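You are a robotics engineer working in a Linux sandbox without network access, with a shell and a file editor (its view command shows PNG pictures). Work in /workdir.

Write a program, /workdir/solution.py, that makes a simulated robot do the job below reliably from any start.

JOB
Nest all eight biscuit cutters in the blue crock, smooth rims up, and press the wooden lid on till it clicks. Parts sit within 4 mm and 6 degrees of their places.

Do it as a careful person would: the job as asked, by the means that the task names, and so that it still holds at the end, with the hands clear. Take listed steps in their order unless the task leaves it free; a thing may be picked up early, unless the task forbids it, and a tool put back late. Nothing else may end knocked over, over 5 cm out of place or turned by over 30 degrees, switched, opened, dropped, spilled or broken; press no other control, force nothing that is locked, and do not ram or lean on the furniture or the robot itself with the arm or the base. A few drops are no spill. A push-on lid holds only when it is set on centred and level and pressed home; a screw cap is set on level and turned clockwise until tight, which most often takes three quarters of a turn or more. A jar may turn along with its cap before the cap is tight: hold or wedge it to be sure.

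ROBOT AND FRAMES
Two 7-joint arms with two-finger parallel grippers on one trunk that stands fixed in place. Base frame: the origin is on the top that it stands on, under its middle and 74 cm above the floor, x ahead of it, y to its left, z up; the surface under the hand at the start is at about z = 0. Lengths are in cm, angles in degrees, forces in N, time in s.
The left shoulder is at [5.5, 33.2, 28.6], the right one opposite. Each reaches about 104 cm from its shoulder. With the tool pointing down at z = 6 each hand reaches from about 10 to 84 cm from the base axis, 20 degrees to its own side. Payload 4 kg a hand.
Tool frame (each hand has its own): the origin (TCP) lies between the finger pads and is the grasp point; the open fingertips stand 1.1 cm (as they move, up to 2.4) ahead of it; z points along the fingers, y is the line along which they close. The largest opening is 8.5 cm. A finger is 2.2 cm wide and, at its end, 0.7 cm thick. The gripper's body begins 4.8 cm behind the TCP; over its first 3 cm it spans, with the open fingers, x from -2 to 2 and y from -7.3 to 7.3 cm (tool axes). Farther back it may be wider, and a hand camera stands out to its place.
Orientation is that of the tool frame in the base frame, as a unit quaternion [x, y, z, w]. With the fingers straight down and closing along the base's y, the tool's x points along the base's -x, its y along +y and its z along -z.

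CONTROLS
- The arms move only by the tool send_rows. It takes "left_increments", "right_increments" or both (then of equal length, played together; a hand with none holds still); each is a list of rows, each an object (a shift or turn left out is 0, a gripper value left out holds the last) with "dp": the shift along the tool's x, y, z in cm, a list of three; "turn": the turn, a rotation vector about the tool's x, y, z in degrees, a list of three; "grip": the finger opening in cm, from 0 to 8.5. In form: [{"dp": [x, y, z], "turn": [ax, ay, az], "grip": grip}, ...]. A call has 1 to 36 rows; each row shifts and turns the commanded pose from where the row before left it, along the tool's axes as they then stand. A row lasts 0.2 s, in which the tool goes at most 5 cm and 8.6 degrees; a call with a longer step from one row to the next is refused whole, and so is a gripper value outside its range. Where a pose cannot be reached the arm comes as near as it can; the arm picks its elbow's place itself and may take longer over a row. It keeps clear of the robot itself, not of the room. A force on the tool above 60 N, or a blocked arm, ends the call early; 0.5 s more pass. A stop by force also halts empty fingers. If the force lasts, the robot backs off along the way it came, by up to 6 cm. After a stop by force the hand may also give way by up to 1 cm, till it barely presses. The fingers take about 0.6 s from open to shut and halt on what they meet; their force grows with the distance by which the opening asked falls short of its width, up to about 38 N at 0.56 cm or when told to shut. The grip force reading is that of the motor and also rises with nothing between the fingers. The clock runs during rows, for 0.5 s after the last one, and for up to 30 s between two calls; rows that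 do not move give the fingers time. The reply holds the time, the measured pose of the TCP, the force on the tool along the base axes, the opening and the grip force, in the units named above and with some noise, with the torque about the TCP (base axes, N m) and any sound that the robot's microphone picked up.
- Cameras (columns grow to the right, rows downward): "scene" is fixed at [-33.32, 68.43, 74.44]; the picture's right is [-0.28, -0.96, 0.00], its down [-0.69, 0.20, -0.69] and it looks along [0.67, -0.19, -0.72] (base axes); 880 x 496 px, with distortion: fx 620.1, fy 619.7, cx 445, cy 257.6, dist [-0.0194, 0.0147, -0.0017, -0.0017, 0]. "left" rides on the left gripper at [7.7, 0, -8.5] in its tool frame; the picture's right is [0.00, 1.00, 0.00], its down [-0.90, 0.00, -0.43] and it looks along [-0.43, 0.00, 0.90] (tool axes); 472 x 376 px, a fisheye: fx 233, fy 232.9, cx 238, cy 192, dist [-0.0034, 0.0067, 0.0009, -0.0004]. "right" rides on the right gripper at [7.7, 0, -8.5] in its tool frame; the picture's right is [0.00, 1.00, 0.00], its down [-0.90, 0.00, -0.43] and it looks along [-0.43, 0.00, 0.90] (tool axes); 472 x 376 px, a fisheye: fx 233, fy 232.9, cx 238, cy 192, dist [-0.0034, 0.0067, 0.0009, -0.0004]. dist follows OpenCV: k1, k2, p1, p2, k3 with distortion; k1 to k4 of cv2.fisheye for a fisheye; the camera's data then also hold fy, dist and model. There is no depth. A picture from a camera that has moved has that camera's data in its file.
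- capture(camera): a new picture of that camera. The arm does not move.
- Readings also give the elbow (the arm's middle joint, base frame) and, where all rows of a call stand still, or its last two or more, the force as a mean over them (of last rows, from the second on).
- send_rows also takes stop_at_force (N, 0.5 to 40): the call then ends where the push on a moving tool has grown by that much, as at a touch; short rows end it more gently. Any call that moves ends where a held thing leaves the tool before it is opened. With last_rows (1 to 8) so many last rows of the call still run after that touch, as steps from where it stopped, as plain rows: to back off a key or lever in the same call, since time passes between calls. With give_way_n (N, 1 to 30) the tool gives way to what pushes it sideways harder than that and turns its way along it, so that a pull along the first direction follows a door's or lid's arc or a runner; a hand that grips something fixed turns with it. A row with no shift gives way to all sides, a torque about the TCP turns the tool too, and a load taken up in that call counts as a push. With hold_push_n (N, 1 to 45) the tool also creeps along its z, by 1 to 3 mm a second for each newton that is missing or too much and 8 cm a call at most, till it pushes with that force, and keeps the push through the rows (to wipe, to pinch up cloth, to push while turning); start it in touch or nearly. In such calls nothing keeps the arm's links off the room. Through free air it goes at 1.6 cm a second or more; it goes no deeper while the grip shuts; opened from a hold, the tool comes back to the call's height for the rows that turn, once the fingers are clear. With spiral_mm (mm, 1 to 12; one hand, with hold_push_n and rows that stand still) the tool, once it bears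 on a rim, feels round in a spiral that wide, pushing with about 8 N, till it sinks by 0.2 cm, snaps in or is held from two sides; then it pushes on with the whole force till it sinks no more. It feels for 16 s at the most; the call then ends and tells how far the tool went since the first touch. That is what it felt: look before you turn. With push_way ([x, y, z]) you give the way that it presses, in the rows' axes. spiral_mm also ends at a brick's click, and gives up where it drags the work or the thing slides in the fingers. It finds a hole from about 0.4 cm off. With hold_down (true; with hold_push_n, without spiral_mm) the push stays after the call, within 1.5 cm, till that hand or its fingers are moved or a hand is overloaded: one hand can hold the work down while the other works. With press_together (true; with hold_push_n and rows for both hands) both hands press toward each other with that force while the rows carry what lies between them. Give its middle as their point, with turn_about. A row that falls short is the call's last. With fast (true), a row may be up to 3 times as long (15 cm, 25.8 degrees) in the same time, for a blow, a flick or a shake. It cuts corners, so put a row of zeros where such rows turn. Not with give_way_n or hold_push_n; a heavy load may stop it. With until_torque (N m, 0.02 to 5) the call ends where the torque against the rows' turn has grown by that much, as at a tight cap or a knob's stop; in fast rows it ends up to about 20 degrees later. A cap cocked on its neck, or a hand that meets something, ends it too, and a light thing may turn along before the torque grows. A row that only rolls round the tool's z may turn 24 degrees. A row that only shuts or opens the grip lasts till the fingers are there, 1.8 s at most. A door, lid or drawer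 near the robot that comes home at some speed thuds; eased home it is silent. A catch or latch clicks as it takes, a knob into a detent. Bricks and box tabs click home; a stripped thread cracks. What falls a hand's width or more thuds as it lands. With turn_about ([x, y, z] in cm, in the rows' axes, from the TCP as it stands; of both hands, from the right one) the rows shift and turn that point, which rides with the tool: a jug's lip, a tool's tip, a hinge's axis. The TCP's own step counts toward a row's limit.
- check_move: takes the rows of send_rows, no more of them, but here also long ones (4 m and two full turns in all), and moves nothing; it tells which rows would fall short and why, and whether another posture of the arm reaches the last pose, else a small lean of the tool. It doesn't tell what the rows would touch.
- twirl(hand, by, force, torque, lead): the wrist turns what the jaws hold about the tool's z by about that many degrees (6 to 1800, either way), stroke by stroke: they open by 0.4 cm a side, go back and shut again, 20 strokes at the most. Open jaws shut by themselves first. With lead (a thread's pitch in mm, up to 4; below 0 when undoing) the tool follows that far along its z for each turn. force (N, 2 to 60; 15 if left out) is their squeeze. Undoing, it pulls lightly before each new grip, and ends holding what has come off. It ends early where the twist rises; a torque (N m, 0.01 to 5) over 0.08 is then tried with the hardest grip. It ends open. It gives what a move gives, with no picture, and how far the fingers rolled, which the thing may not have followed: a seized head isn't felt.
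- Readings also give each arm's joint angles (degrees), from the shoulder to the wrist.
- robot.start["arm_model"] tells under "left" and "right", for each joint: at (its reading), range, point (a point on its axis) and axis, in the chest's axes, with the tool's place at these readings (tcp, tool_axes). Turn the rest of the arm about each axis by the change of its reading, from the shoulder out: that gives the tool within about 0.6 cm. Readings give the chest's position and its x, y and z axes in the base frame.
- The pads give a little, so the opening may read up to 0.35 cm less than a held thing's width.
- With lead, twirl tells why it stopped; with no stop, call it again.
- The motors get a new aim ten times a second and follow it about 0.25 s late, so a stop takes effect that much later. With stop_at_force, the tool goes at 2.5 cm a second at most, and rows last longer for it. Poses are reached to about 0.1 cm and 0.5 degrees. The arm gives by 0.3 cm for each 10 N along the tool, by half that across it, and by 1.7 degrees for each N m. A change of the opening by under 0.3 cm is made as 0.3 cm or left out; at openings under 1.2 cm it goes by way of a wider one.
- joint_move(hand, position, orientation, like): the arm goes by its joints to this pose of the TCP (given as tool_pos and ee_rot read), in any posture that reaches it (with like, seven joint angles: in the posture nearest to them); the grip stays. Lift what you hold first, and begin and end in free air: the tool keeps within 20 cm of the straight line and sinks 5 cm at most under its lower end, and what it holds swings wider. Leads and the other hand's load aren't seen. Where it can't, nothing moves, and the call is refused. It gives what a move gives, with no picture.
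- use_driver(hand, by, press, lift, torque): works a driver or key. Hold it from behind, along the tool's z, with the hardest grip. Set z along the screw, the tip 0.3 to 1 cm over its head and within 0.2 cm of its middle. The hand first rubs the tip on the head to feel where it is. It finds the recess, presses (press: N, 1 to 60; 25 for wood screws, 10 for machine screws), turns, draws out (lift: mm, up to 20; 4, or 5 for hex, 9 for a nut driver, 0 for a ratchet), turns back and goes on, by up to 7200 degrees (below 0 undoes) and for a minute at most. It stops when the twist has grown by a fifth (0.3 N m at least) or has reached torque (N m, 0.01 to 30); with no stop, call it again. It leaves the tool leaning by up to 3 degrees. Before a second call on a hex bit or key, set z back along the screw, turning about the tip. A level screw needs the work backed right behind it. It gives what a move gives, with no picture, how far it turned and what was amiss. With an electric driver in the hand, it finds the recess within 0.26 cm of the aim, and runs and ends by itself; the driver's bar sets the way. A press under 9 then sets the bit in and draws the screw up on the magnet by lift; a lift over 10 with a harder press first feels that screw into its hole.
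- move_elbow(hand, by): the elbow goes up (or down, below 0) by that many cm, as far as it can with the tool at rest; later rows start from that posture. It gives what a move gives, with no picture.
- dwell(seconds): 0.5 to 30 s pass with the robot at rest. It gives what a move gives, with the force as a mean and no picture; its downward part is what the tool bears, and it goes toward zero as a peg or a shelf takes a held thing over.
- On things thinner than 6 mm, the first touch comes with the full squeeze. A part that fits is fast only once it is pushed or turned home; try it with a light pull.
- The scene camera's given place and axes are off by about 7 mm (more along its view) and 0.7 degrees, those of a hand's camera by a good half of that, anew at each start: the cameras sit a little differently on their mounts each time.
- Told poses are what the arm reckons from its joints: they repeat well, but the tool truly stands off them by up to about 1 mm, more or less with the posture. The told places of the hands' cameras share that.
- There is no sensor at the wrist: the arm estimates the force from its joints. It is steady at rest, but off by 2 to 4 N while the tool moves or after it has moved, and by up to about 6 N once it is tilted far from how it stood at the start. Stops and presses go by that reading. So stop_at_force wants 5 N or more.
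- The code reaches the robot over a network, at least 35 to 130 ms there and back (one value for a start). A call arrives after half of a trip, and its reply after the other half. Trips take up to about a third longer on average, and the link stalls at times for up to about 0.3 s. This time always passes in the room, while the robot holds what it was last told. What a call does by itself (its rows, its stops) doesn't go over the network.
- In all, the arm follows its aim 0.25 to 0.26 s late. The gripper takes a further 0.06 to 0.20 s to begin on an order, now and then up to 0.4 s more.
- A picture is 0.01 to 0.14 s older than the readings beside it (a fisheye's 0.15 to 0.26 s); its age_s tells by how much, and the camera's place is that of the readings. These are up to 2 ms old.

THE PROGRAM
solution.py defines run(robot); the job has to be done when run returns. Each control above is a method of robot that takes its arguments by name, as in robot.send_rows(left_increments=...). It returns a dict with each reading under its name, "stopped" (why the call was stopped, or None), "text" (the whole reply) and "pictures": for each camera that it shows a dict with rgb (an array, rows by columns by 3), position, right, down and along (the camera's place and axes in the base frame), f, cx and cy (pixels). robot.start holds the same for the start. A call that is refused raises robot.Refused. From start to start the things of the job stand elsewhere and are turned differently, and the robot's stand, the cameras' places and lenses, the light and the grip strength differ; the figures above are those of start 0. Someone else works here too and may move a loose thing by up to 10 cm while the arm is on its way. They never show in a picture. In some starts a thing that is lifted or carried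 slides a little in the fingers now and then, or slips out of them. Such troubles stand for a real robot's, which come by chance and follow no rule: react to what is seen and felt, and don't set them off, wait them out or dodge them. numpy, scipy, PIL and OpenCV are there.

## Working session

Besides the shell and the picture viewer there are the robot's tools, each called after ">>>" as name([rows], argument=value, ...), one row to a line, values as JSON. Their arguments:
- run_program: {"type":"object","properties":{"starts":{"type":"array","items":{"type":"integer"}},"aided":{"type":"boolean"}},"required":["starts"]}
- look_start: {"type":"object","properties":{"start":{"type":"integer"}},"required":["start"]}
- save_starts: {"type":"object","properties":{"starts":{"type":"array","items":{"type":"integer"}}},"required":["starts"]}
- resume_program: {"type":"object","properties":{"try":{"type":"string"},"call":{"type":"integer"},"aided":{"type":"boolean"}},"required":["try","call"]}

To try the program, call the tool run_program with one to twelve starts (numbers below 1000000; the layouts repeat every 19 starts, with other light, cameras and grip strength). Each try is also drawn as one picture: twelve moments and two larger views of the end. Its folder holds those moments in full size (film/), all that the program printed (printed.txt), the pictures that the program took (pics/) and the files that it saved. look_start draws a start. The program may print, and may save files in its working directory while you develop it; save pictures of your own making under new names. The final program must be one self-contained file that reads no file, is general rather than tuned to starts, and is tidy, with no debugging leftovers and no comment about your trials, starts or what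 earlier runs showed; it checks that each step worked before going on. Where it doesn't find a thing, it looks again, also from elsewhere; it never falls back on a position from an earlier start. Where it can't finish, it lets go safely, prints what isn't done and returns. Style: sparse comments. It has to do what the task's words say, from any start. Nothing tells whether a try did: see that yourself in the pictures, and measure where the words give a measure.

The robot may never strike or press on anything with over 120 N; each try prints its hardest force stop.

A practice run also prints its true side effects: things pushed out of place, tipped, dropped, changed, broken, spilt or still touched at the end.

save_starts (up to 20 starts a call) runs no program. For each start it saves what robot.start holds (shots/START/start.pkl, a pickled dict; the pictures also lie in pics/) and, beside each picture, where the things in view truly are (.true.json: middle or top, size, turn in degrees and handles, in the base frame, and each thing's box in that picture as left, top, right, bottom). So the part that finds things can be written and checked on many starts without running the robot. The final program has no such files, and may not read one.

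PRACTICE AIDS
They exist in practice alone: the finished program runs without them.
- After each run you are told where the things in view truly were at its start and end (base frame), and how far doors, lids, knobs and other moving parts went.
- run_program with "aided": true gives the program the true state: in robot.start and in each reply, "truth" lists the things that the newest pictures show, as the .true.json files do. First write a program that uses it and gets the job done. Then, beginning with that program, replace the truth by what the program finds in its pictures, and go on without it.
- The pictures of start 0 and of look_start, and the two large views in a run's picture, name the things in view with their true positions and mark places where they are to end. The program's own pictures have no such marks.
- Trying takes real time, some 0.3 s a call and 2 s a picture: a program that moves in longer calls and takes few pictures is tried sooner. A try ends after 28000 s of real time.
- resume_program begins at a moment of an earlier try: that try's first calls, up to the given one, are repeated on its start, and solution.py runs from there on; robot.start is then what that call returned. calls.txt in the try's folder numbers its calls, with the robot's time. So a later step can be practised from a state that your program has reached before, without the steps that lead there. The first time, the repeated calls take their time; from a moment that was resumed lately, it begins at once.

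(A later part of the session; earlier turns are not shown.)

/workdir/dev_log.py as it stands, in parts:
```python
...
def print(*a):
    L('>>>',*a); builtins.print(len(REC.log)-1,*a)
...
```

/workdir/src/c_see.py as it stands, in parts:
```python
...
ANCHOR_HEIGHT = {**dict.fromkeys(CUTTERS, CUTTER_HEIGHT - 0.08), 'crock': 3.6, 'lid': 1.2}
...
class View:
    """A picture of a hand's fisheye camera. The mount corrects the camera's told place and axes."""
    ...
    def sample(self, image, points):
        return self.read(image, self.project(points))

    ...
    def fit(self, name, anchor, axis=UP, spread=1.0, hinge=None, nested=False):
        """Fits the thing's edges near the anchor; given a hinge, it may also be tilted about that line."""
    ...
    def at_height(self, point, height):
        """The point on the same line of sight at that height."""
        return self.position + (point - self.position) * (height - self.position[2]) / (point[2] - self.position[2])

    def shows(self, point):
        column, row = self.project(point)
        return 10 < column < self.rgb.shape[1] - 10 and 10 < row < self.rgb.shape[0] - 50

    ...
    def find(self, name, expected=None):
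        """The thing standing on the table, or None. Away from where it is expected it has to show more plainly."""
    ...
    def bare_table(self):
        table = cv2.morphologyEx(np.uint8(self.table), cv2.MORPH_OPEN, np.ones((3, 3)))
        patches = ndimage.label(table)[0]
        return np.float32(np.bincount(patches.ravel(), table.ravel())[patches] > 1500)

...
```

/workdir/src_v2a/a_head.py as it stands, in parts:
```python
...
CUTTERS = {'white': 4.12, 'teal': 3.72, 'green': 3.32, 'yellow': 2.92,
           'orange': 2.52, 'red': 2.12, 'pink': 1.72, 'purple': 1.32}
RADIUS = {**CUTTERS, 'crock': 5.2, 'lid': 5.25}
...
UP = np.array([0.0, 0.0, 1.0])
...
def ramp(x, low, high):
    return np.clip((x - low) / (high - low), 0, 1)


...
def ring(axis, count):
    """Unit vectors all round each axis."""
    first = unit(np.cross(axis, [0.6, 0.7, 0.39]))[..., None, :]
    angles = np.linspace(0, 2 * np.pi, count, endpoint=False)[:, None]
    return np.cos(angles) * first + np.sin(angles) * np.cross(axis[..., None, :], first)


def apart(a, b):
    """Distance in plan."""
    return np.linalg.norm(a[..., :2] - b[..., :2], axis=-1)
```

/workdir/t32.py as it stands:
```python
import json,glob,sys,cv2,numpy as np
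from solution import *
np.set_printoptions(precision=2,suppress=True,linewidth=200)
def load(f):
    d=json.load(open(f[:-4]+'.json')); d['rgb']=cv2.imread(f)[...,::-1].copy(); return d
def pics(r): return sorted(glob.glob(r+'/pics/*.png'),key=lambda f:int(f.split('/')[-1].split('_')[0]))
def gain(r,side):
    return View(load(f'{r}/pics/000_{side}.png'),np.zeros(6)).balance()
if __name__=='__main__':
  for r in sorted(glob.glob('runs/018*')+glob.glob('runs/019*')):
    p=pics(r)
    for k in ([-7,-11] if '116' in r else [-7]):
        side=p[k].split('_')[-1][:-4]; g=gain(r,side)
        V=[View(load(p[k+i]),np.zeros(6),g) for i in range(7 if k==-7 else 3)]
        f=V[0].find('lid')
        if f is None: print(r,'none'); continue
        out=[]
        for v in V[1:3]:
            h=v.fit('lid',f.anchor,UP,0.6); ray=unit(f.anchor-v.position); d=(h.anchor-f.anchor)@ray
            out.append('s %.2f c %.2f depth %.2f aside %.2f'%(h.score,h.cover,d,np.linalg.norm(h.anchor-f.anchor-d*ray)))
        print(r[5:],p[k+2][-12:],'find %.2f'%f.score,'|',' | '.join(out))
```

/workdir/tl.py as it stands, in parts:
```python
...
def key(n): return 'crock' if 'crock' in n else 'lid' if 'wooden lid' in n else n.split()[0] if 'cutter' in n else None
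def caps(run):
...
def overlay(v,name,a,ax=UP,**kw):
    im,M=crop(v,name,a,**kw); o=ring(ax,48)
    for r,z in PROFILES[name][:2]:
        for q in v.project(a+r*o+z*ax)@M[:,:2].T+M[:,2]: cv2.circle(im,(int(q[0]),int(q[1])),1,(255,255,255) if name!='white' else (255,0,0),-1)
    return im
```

```bash
cd /workdir; cat > t33.py <<'E'
from t32 import *
rows=[]
for r,k in [('019_start116',-9),('018_start102',-5),('018_start104',-5),('018_start106',-5),('018_start107',-5),('019_start117',-5)]:
    r='runs/'+r; p=pics(r); side=p[k].split('_')[-1][:-4]; v=View(load(p[k]),np.zeros(6),gain(r,side))
    sm=cv2.GaussianBlur(v.rgb,(0,0),0.7); R,G,B=np.log(sm+10).transpose(2,0,1); a,b=(R-G)/2**.5,(R+G-2*B)/6**.5
    hue,sat=np.degrees(np.arctan2(b-.1,a-.04)),np.hypot(a-.04,b-.1)
    for (y,x) in [(150,238),(160,190),(160,290),(200,175),(200,305)]:
        s=np.s_[y-4:y+5,x-4:x+5]; print(r[5:],(y,x),sm[s].mean((0,1)).round(),'hue %.0f sat %.2f like %.2f'%(np.median(hue[s]),np.median(sat[s]),v.like['lid'][s].mean()))
    c=np.s_[100:300,120:356]
    rows.append(np.vstack([(v.rgb[c][...,::-1]*1.6).clip(0,255),np.repeat(v.like['lid'][c][...,None]*255,3,2)]))
cv2.imwrite('v/x.png',np.hstack(rows).astype(np.uint8))
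E
python3 t33.py
```

```text
019_start116 (150, 238) [25. 12.  6.] hue 48 sat 0.44 like 1.00
019_start116 (160, 190) [40. 22. 12.] hue 54 sat 0.49 like 0.99
019_start116 (160, 290) [55. 34. 22.] hue 52 sat 0.39 like 1.00
019_start116 (200, 175) [36. 19. 12.] hue 48 sat 0.42 like 1.00
019_start116 (200, 305) [51. 35. 29.] hue 40 sat 0.22 like 0.45
018_start102 (150, 238) [70. 44. 29.] hue 54 sat 0.41 like 1.00
018_start102 (160, 190) [56. 37. 27.] hue 50 sat 0.30 like 1.00
018_start102 (160, 290) [35. 19. 12.] hue 50 sat 0.42 like 1.00
018_start102 (200, 175) [93. 73. 65.] hue 30 sat 0.13 like 0.00
018_start102 (200, 305) [68. 45. 34.] hue 49 sat 0.30 like 1.00
018_start104 (150, 238) [69. 45. 34.] hue 48 sat 0.32 like 1.00
018_start104 (160, 190) [56. 33. 20.] hue 54 sat 0.45 like 1.00
018_start104 (160, 290) [65. 39. 24.] hue 55 sat 0.45 like 1.00
018_start104 (200, 175) [85. 65. 60.] hue 26 sat 0.14 like 0.00
018_start104 (200, 305) [87. 61. 48.] hue 45 sat 0.26 like 0.95
018_start106 (150, 238) [70. 44. 30.] hue 52 sat 0.38 like 1.00
018_start106 (160, 190) [56. 40. 33.] hue 44 sat 0.21 like 0.48
018_start106 (160, 290) [51. 31. 20.] hue 53 sat 0.41 like 1.00
018_start106 (200, 175) [86. 65. 57.] hue 36 sat 0.16 like 0.04
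018_start106 (200, 305) [66. 43. 32.] hue 48 sat 0.31 like 1.00
018_start107 (150, 238) [47. 26. 14.] hue 57 sat 0.51 like 1.00
018_start107 (160, 190) [48. 28. 17.] hue 54 sat 0.43 like 1.00
018_start107 (160, 290) [70. 47. 36.] hue 46 sat 0.28 like 1.00
018_start107 (200, 175) [52. 33. 24.] hue 47 sat 0.32 like 1.00
018_start107 (200, 305) [89. 69. 62.] hue 31 sat 0.14 like 0.00
019_start117 (150, 238) [60. 38. 26.] hue 52 sat 0.36 like 1.00
019_start117 (160, 190) [70. 48. 38.] hue 47 sat 0.30 like 0.85
019_start117 (160, 290) [53. 39. 27.] hue 62 sat 0.28 like 0.57
019_start117 (200, 175) [81. 54. 40.] hue 49 sat 0.31 like 1.00
019_start117 (200, 305) [64. 40. 26.] hue 53 sat 0.40 like 1.00
```

View /workdir/v/x.png

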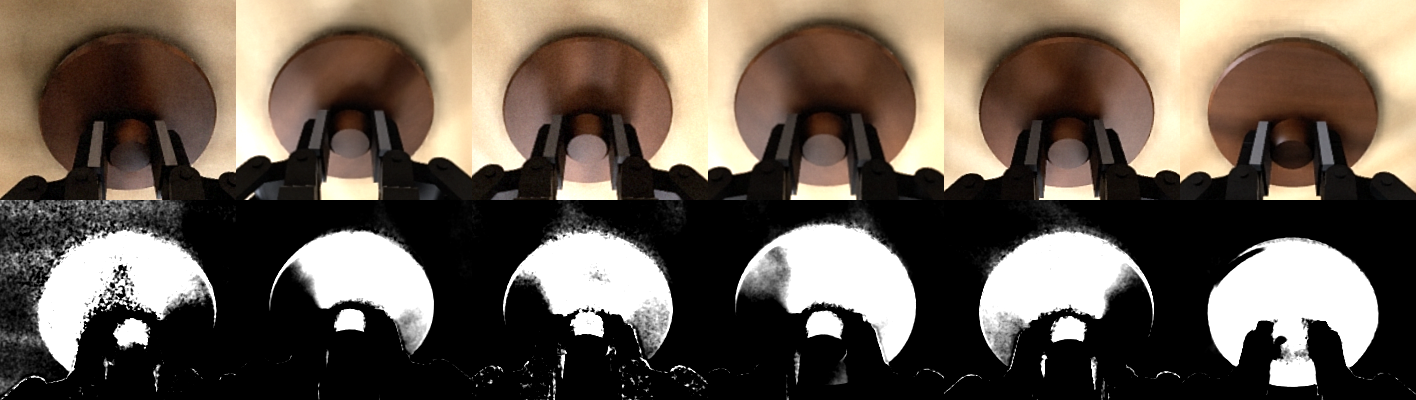

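```bash
cd /workdir; cat reg.py; ls runs/*/log.pkl | cut -d/ -f2 | cut -c1-3 | uniq -c; nproc; python3 - <<'E'
import pickle,collections
log=pickle.load(open('/workdir/runs/015_start29/log.pkl','rb'))
print(collections.Counter(n for n,k,r in log if n.startswith('capture')))
log=pickle.load(open('/workdir/runs/009_start%s/log.pkl'%__import__('glob').glob('/workdir/runs/009*')[0].split('start')[1],'rb'))
print(collections.Counter(n for n,k,r in log if n.startswith('capture')))
print([k for k in log[20][2]])
E
```

```text
from tl import *
import glob,multiprocessing as mp,collections
cv2.setNumThreads(1)
def one(run):
    out=[]
    try: C=caps(run)
    except Exception as e: return out
    for c in C[::3]:
        if not c['T'] or np.isscalar(c['gain']) or not c['mount'].any(): continue
        v=View(c['pic'],c['mount'],c['gain']); tilts={key(t['name']):t['tilt'] for t in c['truth']}
        for n in RADIUS:
            a=c['T'].get(n)
            standing=a is not None and abs(a[2]-ANCHOR_HEIGHT[n])<0.1 and tilts[n]==0
            if a is not None and not standing: continue
            f=v.find(n)
            easy=standing and v.shows(a) and apart(a,v.position)<1.0*(v.position[2]-3)
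            out.append((run,c['i'],n,easy,None if f is None else (99 if a is None else apart(f.anchor,a)),f and f.score))
    return out
if __name__=='__main__':
    runs=[r[5:] for r in [x[:-8] for x in sorted(glob.glob('runs/0*/log.pkl'))] if r[5:8] in sys.argv[1].split(',')]
    with mp.Pool(4) as p: R=sum(p.map(one,runs),[])
    for n in RADIUS:
        r=[x for x in R if x[2]==n]; e=[x for x in r if x[3]]; ok=[x for x in e if x[4] is not None]
        print(n,'easy',len(e),'found',len(ok),'err',np.percentile([x[4] for x in ok],[50,95,100]),'score',np.percentile([x[5] for x in ok],[5,50]),'false',[(x[0],x[1],round(x[4],1)) for x in r if x[4] is not None and x[4]>1][:4])
      1 002
      1 003
      1 004
      1 005
      2 007
      6 008
     12 009
      2 012
      6 014
      6 015
      4 016
      5 017
2
Counter({'capture:pick/look': 27, 'capture:line_up/look': 18, 'capture:nest/look': 8, 'capture:pick/choose_arm/use/survey/look_over/look': 3, 'capture:close/look': 1, 'capture:finish/look_over/look': 1})
Counter({'capture:pick/look': 27, 'capture:nest/line_up/look': 16, 'capture:nest/look': 8, 'capture:pick/use/survey/look_over/look': 3, 'capture:close/line_up/look': 2})
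['stopped', 'text', 'clock', 'left_tool_pos', 'left_ee_rot', 'left_wrist_force', 'left_moment', 'left_width', 'left_grip_force', 'left_joint angles', 'left_elbow', 'right_tool_pos', 'right_ee_rot', 'right_wrist_force', 'right_moment', 'right_width', 'right_grip_force', 'right_joint angles', 'right_elbow', "right joints allow a turn about the tool's z of", 'chest position', 'chest axes', 'truth', 'pictures', 'mount', 'gain', 'hold', 'nested']
```

```bash
cd /workdir; cat tl.py; cat > t34.py <<'E'
from tl import *
import glob
D=[]
for run in [x[5:-8] for x in sorted(glob.glob('runs/0*/log.pkl')) if x[5:8] in '008,009,012,014,015,016,017']:
    try: C=caps(run)
    except Exception as e: print(run,e); continue
    for c in C:
        if not c['T'] or np.isscalar(c['gain']) or not c['mount'].any(): continue
        D.append({**c,'run':run})
print(len(D),D[0].keys()); pickle.dump(D,open('/tmp/allcaps.pkl','wb'))
E
python3 t34.py; ls -la /tmp/allcaps.pkl; free -g
```

```text
import pickle,sys,time
exec(''.join(open(f'/workdir/src/{f}.py').read() for f in('a_head','b_plan','c_see','d_arm','e_job')))
from vlib import grid,save
np.set_printoptions(precision=2,suppress=True,linewidth=200)
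def key(n): return 'crock' if 'crock' in n else 'lid' if 'wooden lid' in n else n.split()[0] if 'cutter' in n else None
def caps(run):
    log=pickle.load(open(f'runs/{run}/log.pkl','rb')); out=[]; last=log[0][2]
    for i,(n,k,r) in enumerate(log):
        if 'right_tool_pos' in r: last=r
        if n.startswith('capture'):
            side=list(r['pictures'])[0]
            T={key(t['name']):np.array(t['centre'])+[0,0,ANCHOR_HEIGHT[key(t['name'])]-HEIGHT[key(t['name'])]/2] for t in r.get('truth',[]) if key(t['name'])}
            out.append(dict(i=i,tag=n[8:],side=side,pic=r['pictures'][side],T=T,last=last,truth=r.get('truth'),mount=r.get('mount',np.zeros(6)),gain=r.get('gain',1.0),nested=r.get('nested'),hold=r.get('hold')))
    return out
def crop(v,name,a,size=400,gamma=0.7,like=False,margin=2.0):
    c=v.project(a); half=int((RADIUS[name]+margin)*233/np.linalg.norm(a-v.position)*1.25); k=size/2/half
    M=np.float32([[k,0,size/2-k*c[0]],[0,k,size/2-k*c[1]]])
    src=v.rgb if not like else np.dstack([v.like[name]*255]*3)
    return cv2.warpAffine((255*np.clip(src/255,0,1)**gamma).astype(np.uint8),M,(size,size),flags=cv2.INTER_CUBIC),M
def overlay(v,name,a,ax=UP,**kw):
    im,M=crop(v,name,a,**kw); o=ring(ax,48)
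    for r,z in PROFILES[name][:2]:
        for q in v.project(a+r*o+z*ax)@M[:,:2].T+M[:,2]: cv2.circle(im,(int(q[0]),int(q[1])),1,(255,255,255) if name!='white' else (255,0,0),-1)
    return im
2517 dict_keys(['i', 'tag', 'side', 'pic', 'T', 'last', 'truth', 'mount', 'gain', 'nested', 'hold', 'run'])
-rw-r--r-- 1 agent agent 1359928801 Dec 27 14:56 /tmp/allcaps.pkl
               total        used        free      shared  buff/cache   available
Mem:               3           0           2           0           1           3
Swap:              0           0           0
```

```bash
cd /workdir; cat > t35.py <<'E'
from tl import *
import collections
D=pickle.load(open('/tmp/allcaps.pkl','rb'))
L=[]; S=collections.defaultdict(list)
for c in D:
    tilts={key(t['name']):t['tilt'] for t in c['truth']}
    pos=np.array(c['pic']['position']); a=c['T'].get('lid')
    if a is not None and tilts['lid']==0: L.append(c) if (np.linalg.norm(a-pos)<19 or len(L)%3==0 and c['i']%4==0) else None
    due=next((n for n in CUTTERS if n not in c['nested']),'lid')
    tag=c['tag']
    if due not in c['T'] or tilts[due]>1: continue
    if not(tag.endswith('pick/look') or tag.endswith('line_up/look') or tag.endswith('nest/look') or tag.endswith('close/look')): continue
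    v=View(c['pic'],c['mount'],c['gain']); a=c['T'][due]
    if tag.endswith('nest/look'):
        if abs(a[2]-4.12)>0.1: continue
        f=v.fit(due,a,spread=0.6,nested=True); S['nest',due].append((f.score,f.cover,f.anchor[2]-4.12,c['run'],c['i']))
    else:
        f=v.fit(due,a,UP,0.6); k='pick' if tag.endswith('pick/look') else 'held'
        S[k,due].append((f.score,f.cover,f.anchor[2]-a[2],c['run'],c['i']))
        if k=='held' and due!='lid' and 'crock' in c['T']:
            f=v.fit('crock',c['T']['crock'],UP,0.6); S['crock',due].append((f.score,f.cover,0,c['run'],c['i']))
for k in sorted(S):
    x=np.array([s[:3] for s in S[k]]); print(k,len(x),'score',np.percentile(x[:,0],[0,3,50]),'cover',np.percentile(x[:,1],[0,3]),'dz',np.percentile(x[:,2],[0,50,100]),min(S[k])[3:])
pickle.dump(L,open('/tmp/lidcaps.pkl','wb')); print(len(L))
E
python3 t35.py
```

```text
('crock', 'green') 66 score [0.29 0.31 0.44] cover [0.56 0.62] dz [0. 0. 0.] ('008_start19', 88)
('crock', 'orange') 62 score [0.24 0.25 0.4 ] cover [0.58 0.59] dz [0. 0. 0.] ('017_start10', 251)
('crock', 'pink') 62 score [0.26 0.28 0.42] cover [0.55 0.65] dz [0. 0. 0.] ('009_start29', 201)
('crock', 'purple') 62 score [0.26 0.3  0.45] cover [0.56 0.66] dz [0. 0. 0.] ('009_start29', 229)
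('crock', 'red') 61 score [0.24 0.25 0.42] cover [0.52 0.57] dz [0. 0. 0.] ('008_start27', 172)
('crock', 'teal') 58 score [0.13 0.15 0.44] cover [0.23 0.37] dz [0. 0. 0.] ('008_start27', 60)
('crock', 'white') 63 score [0.26 0.34 0.44] cover [0.58 0.8 ] dz [0. 0. 0.] ('017_start13', 35)
('crock', 'yellow') 64 score [0.19 0.22 0.43] cover [0.42 0.45] dz [0. 0. 0.] ('009_start42', 118)
('held', 'green') 66 score [0.36 0.38 0.5 ] cover [0.91 0.92] dz [-0.23  0.08  0.19] ('015_start32', 109)
('held', 'lid') 77 score [0.28 0.32 0.46] cover [0.42 0.49] dz [-0.17 -0.05  0.12] ('015_start29', 257)
('held', 'orange') 62 score [0.33 0.39 0.49] cover [0.88 0.88] dz [-0.3   0.03  0.2 ] ('009_start34', 148)
('held', 'pink') 62 score [0.34 0.38 0.48] cover [0.86 0.88] dz [-0.36 -0.03  0.18] ('008_start32', 248)
('held', 'purple') 62 score [0.34 0.39 0.49] cover [0.77 0.91] dz [-0.29 -0.12  0.11] ('008_start27', 270)
('held', 'red') 61 score [0.34 0.38 0.49] cover [0.92 0.92] dz [-0.25  0.04  0.18] ('009_start34', 176)
('held', 'teal') 58 score [0.46 0.49 0.53] cover [0.97 0.98] dz [-0.01  0.11  0.19] ('009_start34', 64)
('held', 'white') 63 score [0.35 0.38 0.51] cover [0.84 0.87] dz [-0.06  0.09  0.3 ] ('009_start34', 33)
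('held', 'yellow') 64 score [0.45 0.47 0.52] cover [0.95 0.95] dz [-0.2   0.06  0.17] ('008_start37', 116)
('nest', 'green') 32 score [0.5  0.52 0.59] cover [0.97 1.  ] dz [-0.05  0.    0.07] ('008_start32', 110)
('nest', 'orange') 31 score [0.61 0.61 0.67] cover [0.98 0.98] dz [-0.15 -0.06  0.3 ] ('015_start29', 156)
('nest', 'pink') 31 score [0.67 0.7  0.76] cover [1. 1.] dz [-0.21 -0.05  0.05] ('009_start54', 208)
('nest', 'purple') 31 score [0.53 0.55 0.64] cover [1. 1.] dz [-0.45 -0.24  0.31] ('008_start27', 278)
('nest', 'red') 31 score [0.51 0.52 0.59] cover [0.98 1.  ] dz [-0.24 -0.13  0.26] ('008_start27', 180)
('nest', 'teal') 30 score [0.56 0.57 0.62] cover [1. 1.] dz [-0.15  0.05  0.29] ('015_start29', 72)
('nest', 'white') 31 score [0.67 0.71 0.77] cover [1. 1.] dz [-0.11 -0.02  0.08] ('009_start54', 40)
('nest', 'yellow') 32 score [0.7  0.71 0.75] cover [1. 1.] dz [-0.08 -0.02  0.07] ('008_start27', 124)
('pick', 'green') 105 score [0.39 0.44 0.52] cover [0.92 0.95] dz [-0.22  0.07  0.18] ('008_start32', 94)
('pick', 'lid') 111 score [0.25 0.27 0.42] cover [0.45 0.49] dz [-0.22 -0.02  0.12] ('017_start17', 454)
('pick', 'orange') 137 score [0.32 0.4  0.55] cover [0.86 0.91] dz [-0.37  0.08  0.28] ('009_start34', 140)
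('pick', 'pink') 111 score [0.32 0.35 0.54] cover [0.77 0.87] dz [-0.74 -0.02  0.26] ('015_start32', 240)
('pick', 'purple') 102 score [0.36 0.42 0.55] cover [0.89 0.95] dz [-0.48 -0.11  0.13] ('008_start27', 262)
('pick', 'red') 119 score [0.35 0.39 0.55] cover [0.84 0.89] dz [-0.28  0.02  0.13] ('015_start32', 185)
('pick', 'teal') 111 score [0.44 0.46 0.55] cover [0.88 0.98] dz [-0.09  0.06  0.2 ] ('017_start2', 53)
('pick', 'white') 96 score [0.46 0.47 0.71] cover [0.84 0.89] dz [-0.1   0.14  0.33] ('009_start34', 27)
('pick', 'yellow') 111 score [0.3  0.45 0.58] cover [0.84 0.93] dz [-0.24  0.1   0.29] ('008_start37', 108)
273
```

```bash
cd /workdir; cat > t36.py <<'E'
from tl import *
import collections
D=pickle.load(open('/tmp/allcaps.pkl','rb'))
S=collections.defaultdict(list); K=[]
for j,c in enumerate(D):
    tilts={key(t['name']):t['tilt'] for t in c['truth']}
    due=next((n for n in CUTTERS if n not in c['nested']),'lid'); tag=c['tag']; prev=D[j-1]['tag']
    if tag.endswith('nest/look'): n,k='crock','after '+due
    elif tag.endswith('line_up/look') and not prev.endswith('line_up/look'): n,k='crock','before '+due
    elif tag.endswith('pick/look') and not prev.endswith('pick/look'): n,k=due,'pick '+due
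    else:
        if tag.endswith('line_up/look') and due in('teal','yellow','green'): K.append(c)
        continue
    if n not in c['T'] or tilts[n]: continue
    v=View(c['pic'],c['mount'],c['gain']); a=c['T'][n]
    if not v.shows(a): continue
    f=v.fit(n,a); anchor=v.at_height(f.anchor,ANCHOR_HEIGHT[n]); seen,du=(RADIUS[n]*233/np.linalg.norm(p-v.position) for p in(f.anchor,anchor))
    S[k].append((f.score,f.cover,(seen-du+0.5)/(1.2+0.04*du),c['run'],c['i']))
    if n=='crock' and due in('teal','green','white'): K.append(c)
for k in sorted(S):
    x=np.array([s[:3] for s in S[k]]); print(k,len(x),'score',np.percentile(x[:,0],[0,3,50]),'cover',np.percentile(x[:,1],[0,3]),'size',np.percentile(x[:,2],[0,50,100]),min(S[k])[3:])
pickle.dump(K,open('/tmp/crockcaps.pkl','wb')); print(len(K))
E
python3 t36.py; cat > t37.py <<'E'
from t32 import *
r='runs/018_start109'; g=gain(r,'right')
for f in ('075','088','099'):
    v=View(load(f'{r}/pics/{f}_right.png'),np.zeros(6),g); a=np.array([33.8,18.25,3.6]); c=v.fit('crock',a); 
    an=v.at_height(c.anchor,3.6); seen,du=(5.2*233/np.linalg.norm(p-v.position) for p in(c.anchor,an))
    print(f,c,(seen-du+0.5)/(1.2+0.04*du),v.fit('teal',np.array([*an[:2],4.12]),spread=0.6,nested=True))
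v=View(load(f'{r}/pics/088_right.png'),np.zeros(6),g); c=np.s_[20:200,140:340]
cv2.imwrite('v/x.png',cv2.resize(np.hstack([(v.rgb[c][...,::-1]*1.3).clip(0,255)]+[np.repeat(v.like[n][c][...,None]*255,3,2) for n in('crock','teal')]).astype(np.uint8),None,fx=2,fy=2))
E
python3 t37.py
```

```text
after green 32 score [0.46 0.47 0.52] cover [0.91 0.92] size [-0.6  -0.11  0.08] ('008_start37', 96)
after orange 31 score [0.45 0.47 0.52] cover [0.98 1.  ] size [-0.57 -0.1   0.14] ('009_start34', 156)
after pink 31 score [0.46 0.47 0.53] cover [0.98 1.  ] size [-0.28 -0.14  0.08] ('008_start32', 256)
after purple 31 score [0.44 0.45 0.52] cover [0.97 1.  ] size [-0.54 -0.1   0.15] ('009_start34', 241)
after red 31 score [0.45 0.46 0.52] cover [0.95 1.  ] size [-0.32 -0.11  0.13] ('008_start27', 180)
after teal 30 score [0.45 0.47 0.52] cover [0.98 1.  ] size [-0.34  0.03  0.15] ('008_start27', 68)
after white 31 score [0.46 0.47 0.51] cover [1. 1.] size [-0.27  0.02  0.2 ] ('008_start19', 40)
after yellow 32 score [0.44 0.46 0.52] cover [0.98 0.98] size [-0.43 -0.06  0.15] ('009_start34', 128)
before green 33 score [0.39 0.39 0.5 ] cover [0.73 0.87] size [-0.63 -0.15  0.04] ('008_start37', 85)
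before lid 31 score [0.33 0.34 0.4 ] cover [0.72 0.73] size [-0.35 -0.13  0.09] ('008_start27', 295)
before orange 31 score [0.46 0.48 0.52] cover [0.95 1.  ] size [-0.52 -0.16  0.09] ('009_start34', 145)
before pink 31 score [0.44 0.48 0.53] cover [0.98 1.  ] size [-0.25 -0.15  0.05] ('008_start32', 245)
before purple 31 score [0.45 0.45 0.52] cover [0.94 0.99] size [-0.51 -0.12  0.15] ('008_start27', 267)
before red 32 score [0.42 0.44 0.53] cover [0.98 1.  ] size [-0.3  -0.15  0.11] ('008_start27', 169)
before teal 30 score [0.41 0.41 0.48] cover [0.86 0.87] size [-0.38 -0.02  0.12] ('017_start13', 75)
before white 31 score [0.4  0.41 0.45] cover [0.84 0.84] size [-0.31  0.01  0.28] ('009_start34', 33)
before yellow 32 score [0.43 0.43 0.52] cover [0.89 0.93] size [-0.46 -0.07  0.12] ('009_start34', 117)
pick green 35 score [0.46 0.47 0.52] cover [1. 1.] size [0.15 0.24 0.37] ('017_start2', 79)
pick lid 37 score [0.42 0.45 0.55] cover [0.81 0.85] size [-0.14  0.1   0.17] ('008_start32', 288)
pick orange 34 score [0.5  0.5  0.57] cover [1. 1.] size [0.02 0.33 0.46] ('009_start42', 130)
pick pink 37 score [0.48 0.5  0.6 ] cover [1. 1.] size [-0.23  0.25  0.38] ('017_start13', 333)
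pick purple 34 score [0.43 0.44 0.56] cover [1. 1.] size [-0.04  0.21  0.33] ('008_start27', 254)
pick red 38 score [0.45 0.49 0.56] cover [1. 1.] size [0.16 0.24 0.31] ('008_start27', 156)
pick teal 37 score [0.51 0.52 0.57] cover [1. 1.] size [0.06 0.22 0.32] ('008_start27', 44)
pick white 32 score [0.71 0.71 0.75] cover [1. 1.] size [-0.02  0.28  0.49] ('017_start10', 19)
pick yellow 37 score [0.56 0.57 0.63] cover [1. 1.] size [0.23 0.32 0.44] ('008_start37', 100)
282
075 Fit(anchor=array([33.89, 18.11,  3.45]), axis=array([0., 0., 1.]), score=0.4856600761413574, cover=0.953125) -0.04420951577908356 Fit(anchor=array([34.1 , 18.22,  4.64]), axis=array([0., 0., 1.]), score=0.0003711156896315515, cover=0.0)
088 Fit(anchor=array([33.9 , 18.13,  3.44]), axis=array([0., 0., 1.]), score=0.5012596249580383, cover=1.0) -0.05626588558149111 Fit(anchor=array([33.82, 18.04,  4.76]), axis=array([0., 0., 1.]), score=0.6718655824661255, cover=1.0)
099 Fit(anchor=array([33.91, 18.12,  3.38]), axis=array([0., 0., 1.]), score=0.5311623811721802, cover=1.0) -0.07755538161330047 Fit(anchor=array([33.93, 18.27,  4.26]), axis=array([0., 0., 1.]), score=0.6721949577331543, cover=1.0)
```

View /workdir/v/x.png

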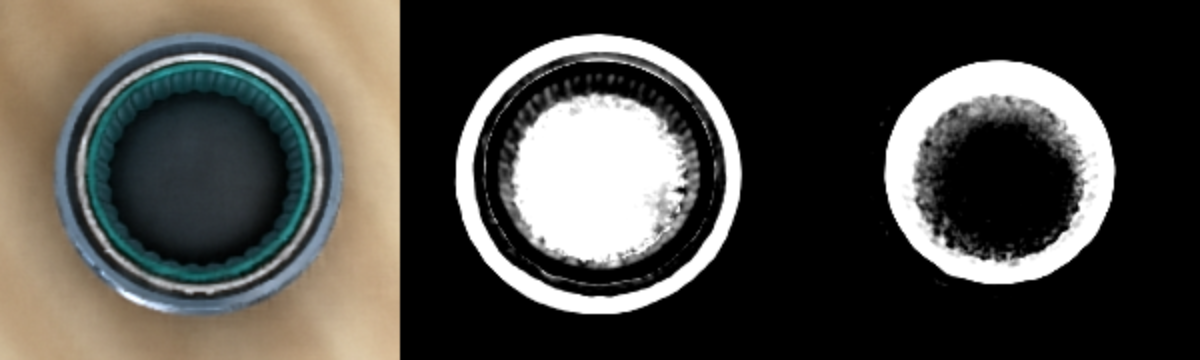

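```bash
cd /workdir; cat > t38.py <<'E'
from tl import *
from t32 import load,pics,gain
L=pickle.load(open('/tmp/lidcaps.pkl','rb'))
def chroma(v):
    sm=cv2.GaussianBlur(v.rgb,(0,0),0.7); R,G,B=np.log(sm+10).transpose(2,0,1); return (R-G)/2**.5,(R+G-2*B)/6**.5,sm.max(2)
I,O=[],[]
for c in L:
    v=View(c['pic'],c['mount'],c['gain']); a=c['T']['lid']
    if not c['tag'].endswith('pick/look') or np.linalg.norm(a-v.position)>19: continue
    A,B,V=chroma(v); o=ring(UP,64); ok=((a+5*o-v.position)@v.axes)[:,1]/((a+5*o-v.position)@v.axes)[:,2]<0.0
    for lst,p in((I,a+4.7*o+0.2*UP),(O,a+5.8*o-1.2*UP)):
        lst.append(np.stack([v.sample(x,p[ok][None])[0] for x in(A,B,V)],1)) if ok.any() else None
I,O=np.vstack(I),np.vstack(O)
im=np.zeros((600,1200,3),np.uint8)
for X,col in((O,(0,255,0)),(I,(0,0,255))):
    for a,b,v in X:
        cv2.circle(im,(int(50+b*700),int(550-a*1000)),1,col,-1); cv2.circle(im,(int(650+v*2.5),int(300-(a-0.55*b)*1500)),1,col,-1)
cv2.line(im,(50,550),(50+490,550-385),(255,255,255)); cv2.line(im,(650,300),(1200,300),(255,255,255))
K=pickle.load(open('/tmp/crockcaps.pkl','rb')); sc=[]
for c in K:
    v=View(c['pic'],c['mount'],c['gain']); sc.append(v.fit('crock',c['T']['crock'],UP,0.6).score if 'crock' in c['T'] else 1)
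t=[]
for j in np.argsort(sc)[:4]:
    c=K[j]; v=View(c['pic'],c['mount'],c['gain']); print(c['run'],c['i'],sc[j]); t.append(np.vstack([overlay(v,'crock',c['T']['crock'],size=300),overlay(v,'crock',c['T']['crock'],size=300,like=True)])[...,::-1])
cv2.imwrite('v/x.png',np.vstack([im,np.hstack(t)]))
E
python3 t38.py
```

```text
008_start27 60 0.12533117830753326
009_start54 60 0.12994633615016937
016_start5 69 0.16518765687942505
015_start16 69 0.16574129462242126
```

View /workdir/v/x.png

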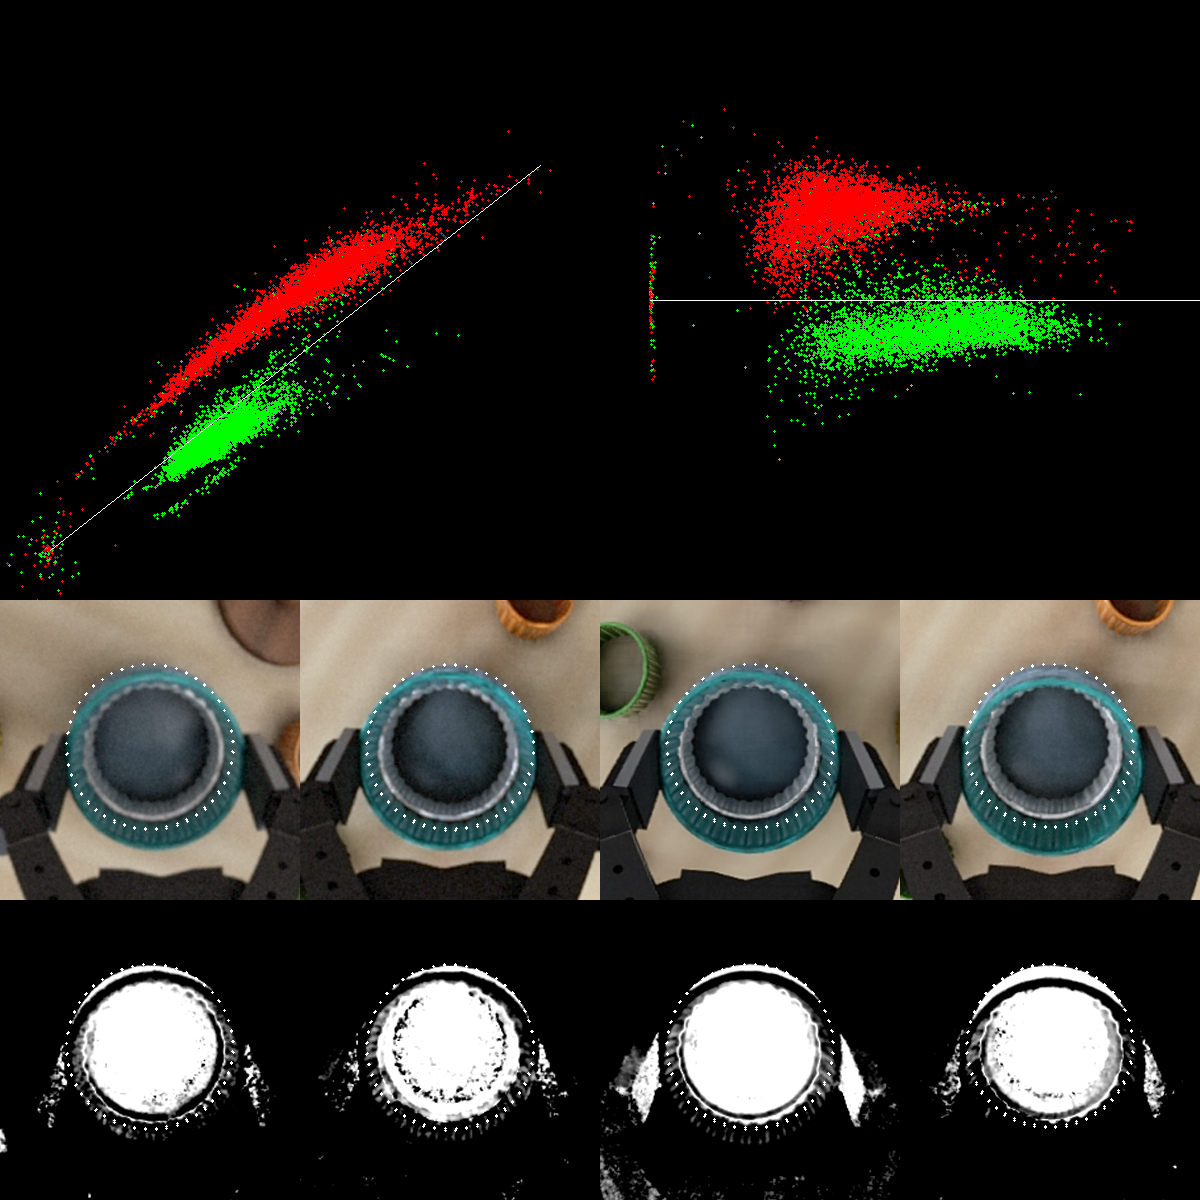

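```bash
cd /workdir; cat > t39.py <<'E'
from tl import *
import collections
from t32 import load,pics,gain
def newlike(v):
    sm=cv2.GaussianBlur(v.rgb,(0,0),0.7); R,G,B=np.log(sm+10).transpose(2,0,1); a,b=(R-G)/2**.5,(R+G-2*B)/6**.5
    red=a-0.55*b
    v.like['lid']=ramp(red,0.005,0.035)*ramp(red,0.15,0.11)*ramp(b,0.06,0.12)
L=pickle.load(open('/tmp/lidcaps.pkl','rb'))
for new in(0,1):
    S=collections.defaultdict(list)
    for c in L:
        v=View(c['pic'],c['mount'],c['gain']); a=c['T']['lid']
        if new: newlike(v)
        if not v.shows(a) or apart(a,v.position)>v.position[2]: continue
        k='held' if c['hold'] and c['hold']['name']=='lid' and not c['tag'].endswith('pick/look') else 'near' if np.linalg.norm(a-v.position)<19 and c['tag'].endswith('pick/look') and len(c['nested'])==8 else 'other'
        f=v.fit('lid',a,UP,0.6); S[k].append((f.score,f.cover,f.anchor[2]-a[2],apart(v.at_height(f.anchor,a[2]),a)))
    for k in sorted(S):
        x=np.array(S[k]); print(new,k,len(x),'score',np.percentile(x[:,0],[0,3,50]),'cover',np.percentile(x[:,1],[0,3]),'dz',np.percentile(x[:,2],[0,5,50,95,100]),'xy',np.percentile(x[:,3],[50,95,100]))
r='runs/019_start116'; g=gain(r,'left'); V=[View(load(f'{r}/pics/{n}_left.png'),np.zeros(6),g) for n in(342,345,350)]
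for v in V: newlike(v)
f=V[0].find('lid'); print(f,[v.fit('lid',f.anchor,UP,0.6) for v in V[1:]])
del L
D=pickle.load(open('/tmp/allcaps.pkl','rb')); S=collections.defaultdict(list)
for j,c in enumerate(D):
    due=next((n for n in CUTTERS if n not in c['nested']),'lid')
    if c['tag'].endswith('line_up/look') and D[j-1]['tag'].endswith('line_up/look') and due!='lid' and 'crock' in c['T']:
        v=View(c['pic'],c['mount'],c['gain']); a=c['T']['crock']; bt=v.bare_table()
        fr=lambda p:v.sample(bt,p+4.6*ring(UP,64)).mean()
        S[due].append((fr(a),min(fr(a+3*d) for d in ring(UP,8)),min(fr(a+5*d) for d in ring(UP,8))))
for k in S: x=np.array(S[k]); print(k,len(x),'there',np.percentile(x[:,0],[50,95,100]),'3cm off',np.percentile(x[:,1],[0,10,50]),'5cm',np.percentile(x[:,2],[0,10,50]))
E
python3 t39.py
```

```text
0 held 77 score [0.28 0.32 0.46] cover [0.42 0.49] dz [-0.17 -0.12 -0.04  0.03  0.12] xy [0.08 0.15 0.25]
0 near 111 score [0.25 0.27 0.42] cover [0.45 0.49] dz [-0.22 -0.1  -0.02  0.05  0.12] xy [0.08 0.14 0.16]
0 other 19 score [0.17 0.2  0.42] cover [0.33 0.35] dz [-0.21 -0.16 -0.08  0.01  0.03] xy [0.09 0.16 0.22]
1 held 77 score [0.25 0.35 0.52] cover [0.44 0.61] dz [-0.27 -0.23 -0.09 -0.02 -0.01] xy [0.08 0.14 0.24]
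1 near 111 score [0.25 0.31 0.46] cover [0.48 0.55] dz [-0.46 -0.23 -0.09 -0.03 -0.02] xy [0.08 0.14 0.17]
1 other 19 score [0.15 0.2  0.44] cover [0.3  0.35] dz [-0.78 -0.42 -0.13 -0.05 -0.04] xy [0.1  0.2  0.35]
Fit(anchor=array([60.13, 20.34,  1.2 ]), axis=array([0., 0., 1.]), score=0.4999731779098511, cover=0.96875) [Fit(anchor=array([60.08, 20.26,  1.51]), axis=array([0., 0., 1.]), score=0.43481582403182983, cover=0.75), Fit(anchor=array([60.1 , 20.29,  1.61]), axis=array([0., 0., 1.]), score=0.3774796724319458, cover=0.671875)]
white 32 there [0.   0.   0.02] 3cm off [0. 0. 0.] 5cm [0.   0.   0.03]
teal 30 there [0. 0. 0.] 3cm off [0. 0. 0.] 5cm [0.   0.   0.02]
green 33 there [0. 0. 0.] 3cm off [0.   0.   0.04] 5cm [0.   0.   0.02]
yellow 32 there [0. 0. 0.] 3cm off [0.   0.02 0.08] 5cm [0.   0.03 0.21]
orange 31 there [0. 0. 0.] 3cm off [0.   0.02 0.06] 5cm [0.02 0.14 0.24]
red 31 there [0. 0. 0.] 3cm off [0.03 0.04 0.14] 5cm [0.12 0.23 0.33]
pink 31 there [0. 0. 0.] 3cm off [0.09 0.13 0.21] 5cm [0.04 0.13 0.36]
purple 31 there [0. 0. 0.] 3cm off [0.18 0.2  0.29] 5cm [0.14 0.24 0.36]
```

```bash
cd /workdir; cat > t40.py <<'E'
from tl import *
import collections
def newlike(v,mode):
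    sm=cv2.GaussianBlur(v.rgb,(0,0),0.7); R,G,B=np.log(sm+10).transpose(2,0,1); a,b=(R-G)/2**.5,(R+G-2*B)/6**.5; val=sm.max(2)
    red=a-0.55*b
    if mode==1: v.like['lid']=ramp(red,-0.005,0.025)*ramp(red,0.15,0.11)*ramp(b,0.06,0.12)
    if mode==2: v.like['lid']=ramp(red-0.025*ramp(val,30,110),-0.02,0.01)*ramp(red,0.15,0.11)*ramp(b,0.06,0.12)
    if mode==3: v.like['lid']=ramp(red-0.035*ramp(val,30,110),-0.03,0.005)*ramp(red,0.15,0.11)*ramp(b,0.06,0.12)
L=pickle.load(open('/tmp/lidcaps.pkl','rb')); W=[]
for new in(0,1,2,3):
    S=collections.defaultdict(list)
    for c in L:
        v=View(c['pic'],c['mount'],c['gain']); a=c['T']['lid']
        if new: newlike(v,new)
        if not v.shows(a) or apart(a,v.position)>v.position[2]: continue
        k='held' if c['hold'] and c['hold']['name']=='lid' and not c['tag'].endswith('pick/look') else 'near' if np.linalg.norm(a-v.position)<19 and c['tag'].endswith('pick/look') and len(c['nested'])==8 else 'other'
        f=v.fit('lid',a,UP,0.6); S[k].append((f.score,f.cover,f.anchor[2]-a[2],apart(v.at_height(f.anchor,a[2]),a)))
        if new==2 and k!='other': W.append((f.score,np.vstack([overlay(v,'lid',a,size=240),overlay(v,'lid',a,size=240,like=True)])[...,::-1]))
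    for k in sorted(S):
        x=np.array(S[k]); print(new,k,len(x),'score',np.percentile(x[:,0],[0,3,50]),'cover',np.percentile(x[:,1],[0,3]),'dz',np.percentile(x[:,2],[0,5,50,95,100]),'xy',np.percentile(x[:,3],[50,95,100]))
cv2.imwrite('v/x.png',np.hstack([w[1] for w in sorted(W,key=lambda w:w[0])[:6]]))
del L
D=pickle.load(open('/tmp/allcaps.pkl','rb')); S=collections.defaultdict(list)
disc=np.vstack([r*ring(UP,32) for r in(1.5,3,4.6)])
for j,c in enumerate(D):
    due=next((n for n in CUTTERS if n not in c['nested']),'lid')
    if due=='lid': continue
    if c['tag'].endswith('line_up/look') and D[j-1]['tag'].endswith('line_up/look') and 'crock' in c['T']:
        v=View(c['pic'],c['mount'],c['gain']); S['there',due].append(v.sample(v.bare_table(),c['T']['crock']+disc).mean())
    if c['tag'].endswith('set_down/look') and due in c['T']:
        v=View(c['pic'],c['mount'],c['gain']); S['gone',due].append(v.sample(v.bare_table(),c['T'][due]-6*UP+disc).mean())
for k in sorted(S): print(k,len(S[k]),np.percentile(S[k],[0,50,95,100]))
E
python3 t40.py
```

```text
0 held 77 score [0.28 0.32 0.46] cover [0.42 0.49] dz [-0.17 -0.12 -0.04  0.03  0.12] xy [0.08 0.15 0.25]
0 near 111 score [0.25 0.27 0.42] cover [0.45 0.49] dz [-0.22 -0.1  -0.02  0.05  0.12] xy [0.08 0.14 0.16]
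0 other 19 score [0.17 0.2  0.42] cover [0.33 0.35] dz [-0.21 -0.16 -0.08  0.01  0.03] xy [0.09 0.16 0.22]
1 held 77 score [0.33 0.42 0.53] cover [0.62 0.69] dz [-0.23 -0.19 -0.08 -0.01  0.  ] xy [0.08 0.14 0.24]
1 near 111 score [0.32 0.35 0.48] cover [0.56 0.59] dz [-0.35 -0.18 -0.07 -0.01  0.  ] xy [0.08 0.14 0.17]
1 other 19 score [0.17 0.22 0.46] cover [0.3  0.37] dz [-0.61 -0.34 -0.13 -0.04 -0.03] xy [0.1  0.19 0.29]
2 held 77 score [0.38 0.45 0.54] cover [0.67 0.71] dz [-0.23 -0.17 -0.08 -0.01  0.01] xy [0.08 0.13 0.23]
2 near 111 score [0.36 0.38 0.49] cover [0.52 0.66] dz [-0.35 -0.17 -0.07 -0.01  0.  ] xy [0.08 0.14 0.16]
2 other 19 score [0.17 0.22 0.47] cover [0.3  0.38] dz [-0.58 -0.36 -0.11 -0.03 -0.  ] xy [0.1  0.19 0.28]
3 held 77 score [0.4  0.46 0.54] cover [0.7  0.73] dz [-0.23 -0.16 -0.08 -0.01  0.02] xy [0.08 0.13 0.23]
3 near 111 score [0.36 0.4  0.49] cover [0.53 0.66] dz [-0.37 -0.16 -0.06 -0.01  0.  ] xy [0.08 0.14 0.17]
3 other 19 score [0.17 0.22 0.47] cover [0.31 0.38] dz [-0.32 -0.21 -0.11 -0.03 -0.  ] xy [0.1  0.16 0.18]
('gone', 'green') 2 [0.78 0.78 0.78 0.78]
('gone', 'orange') 4 [0.3  0.69 0.77 0.78]
('gone', 'pink') 3 [0.7  0.77 0.78 0.78]
('gone', 'purple') 2 [0.47 0.61 0.74 0.75]
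('gone', 'red') 3 [0.54 0.69 0.82 0.83]
('gone', 'teal') 3 [0.52 0.76 0.97 0.99]
('gone', 'yellow') 2 [0.58 0.79 0.97 0.99]
('there', 'green') 33 [0. 0. 0. 0.]
('there', 'orange') 31 [0. 0. 0. 0.]
('there', 'pink') 31 [0. 0. 0. 0.]
('there', 'purple') 31 [0. 0. 0. 0.]
('there', 'red') 31 [0. 0. 0. 0.]
('there', 'teal') 30 [0. 0. 0. 0.]
('there', 'white') 32 [0.   0.   0.   0.15]
('there', 'yellow') 32 [0. 0. 0. 0.]
```

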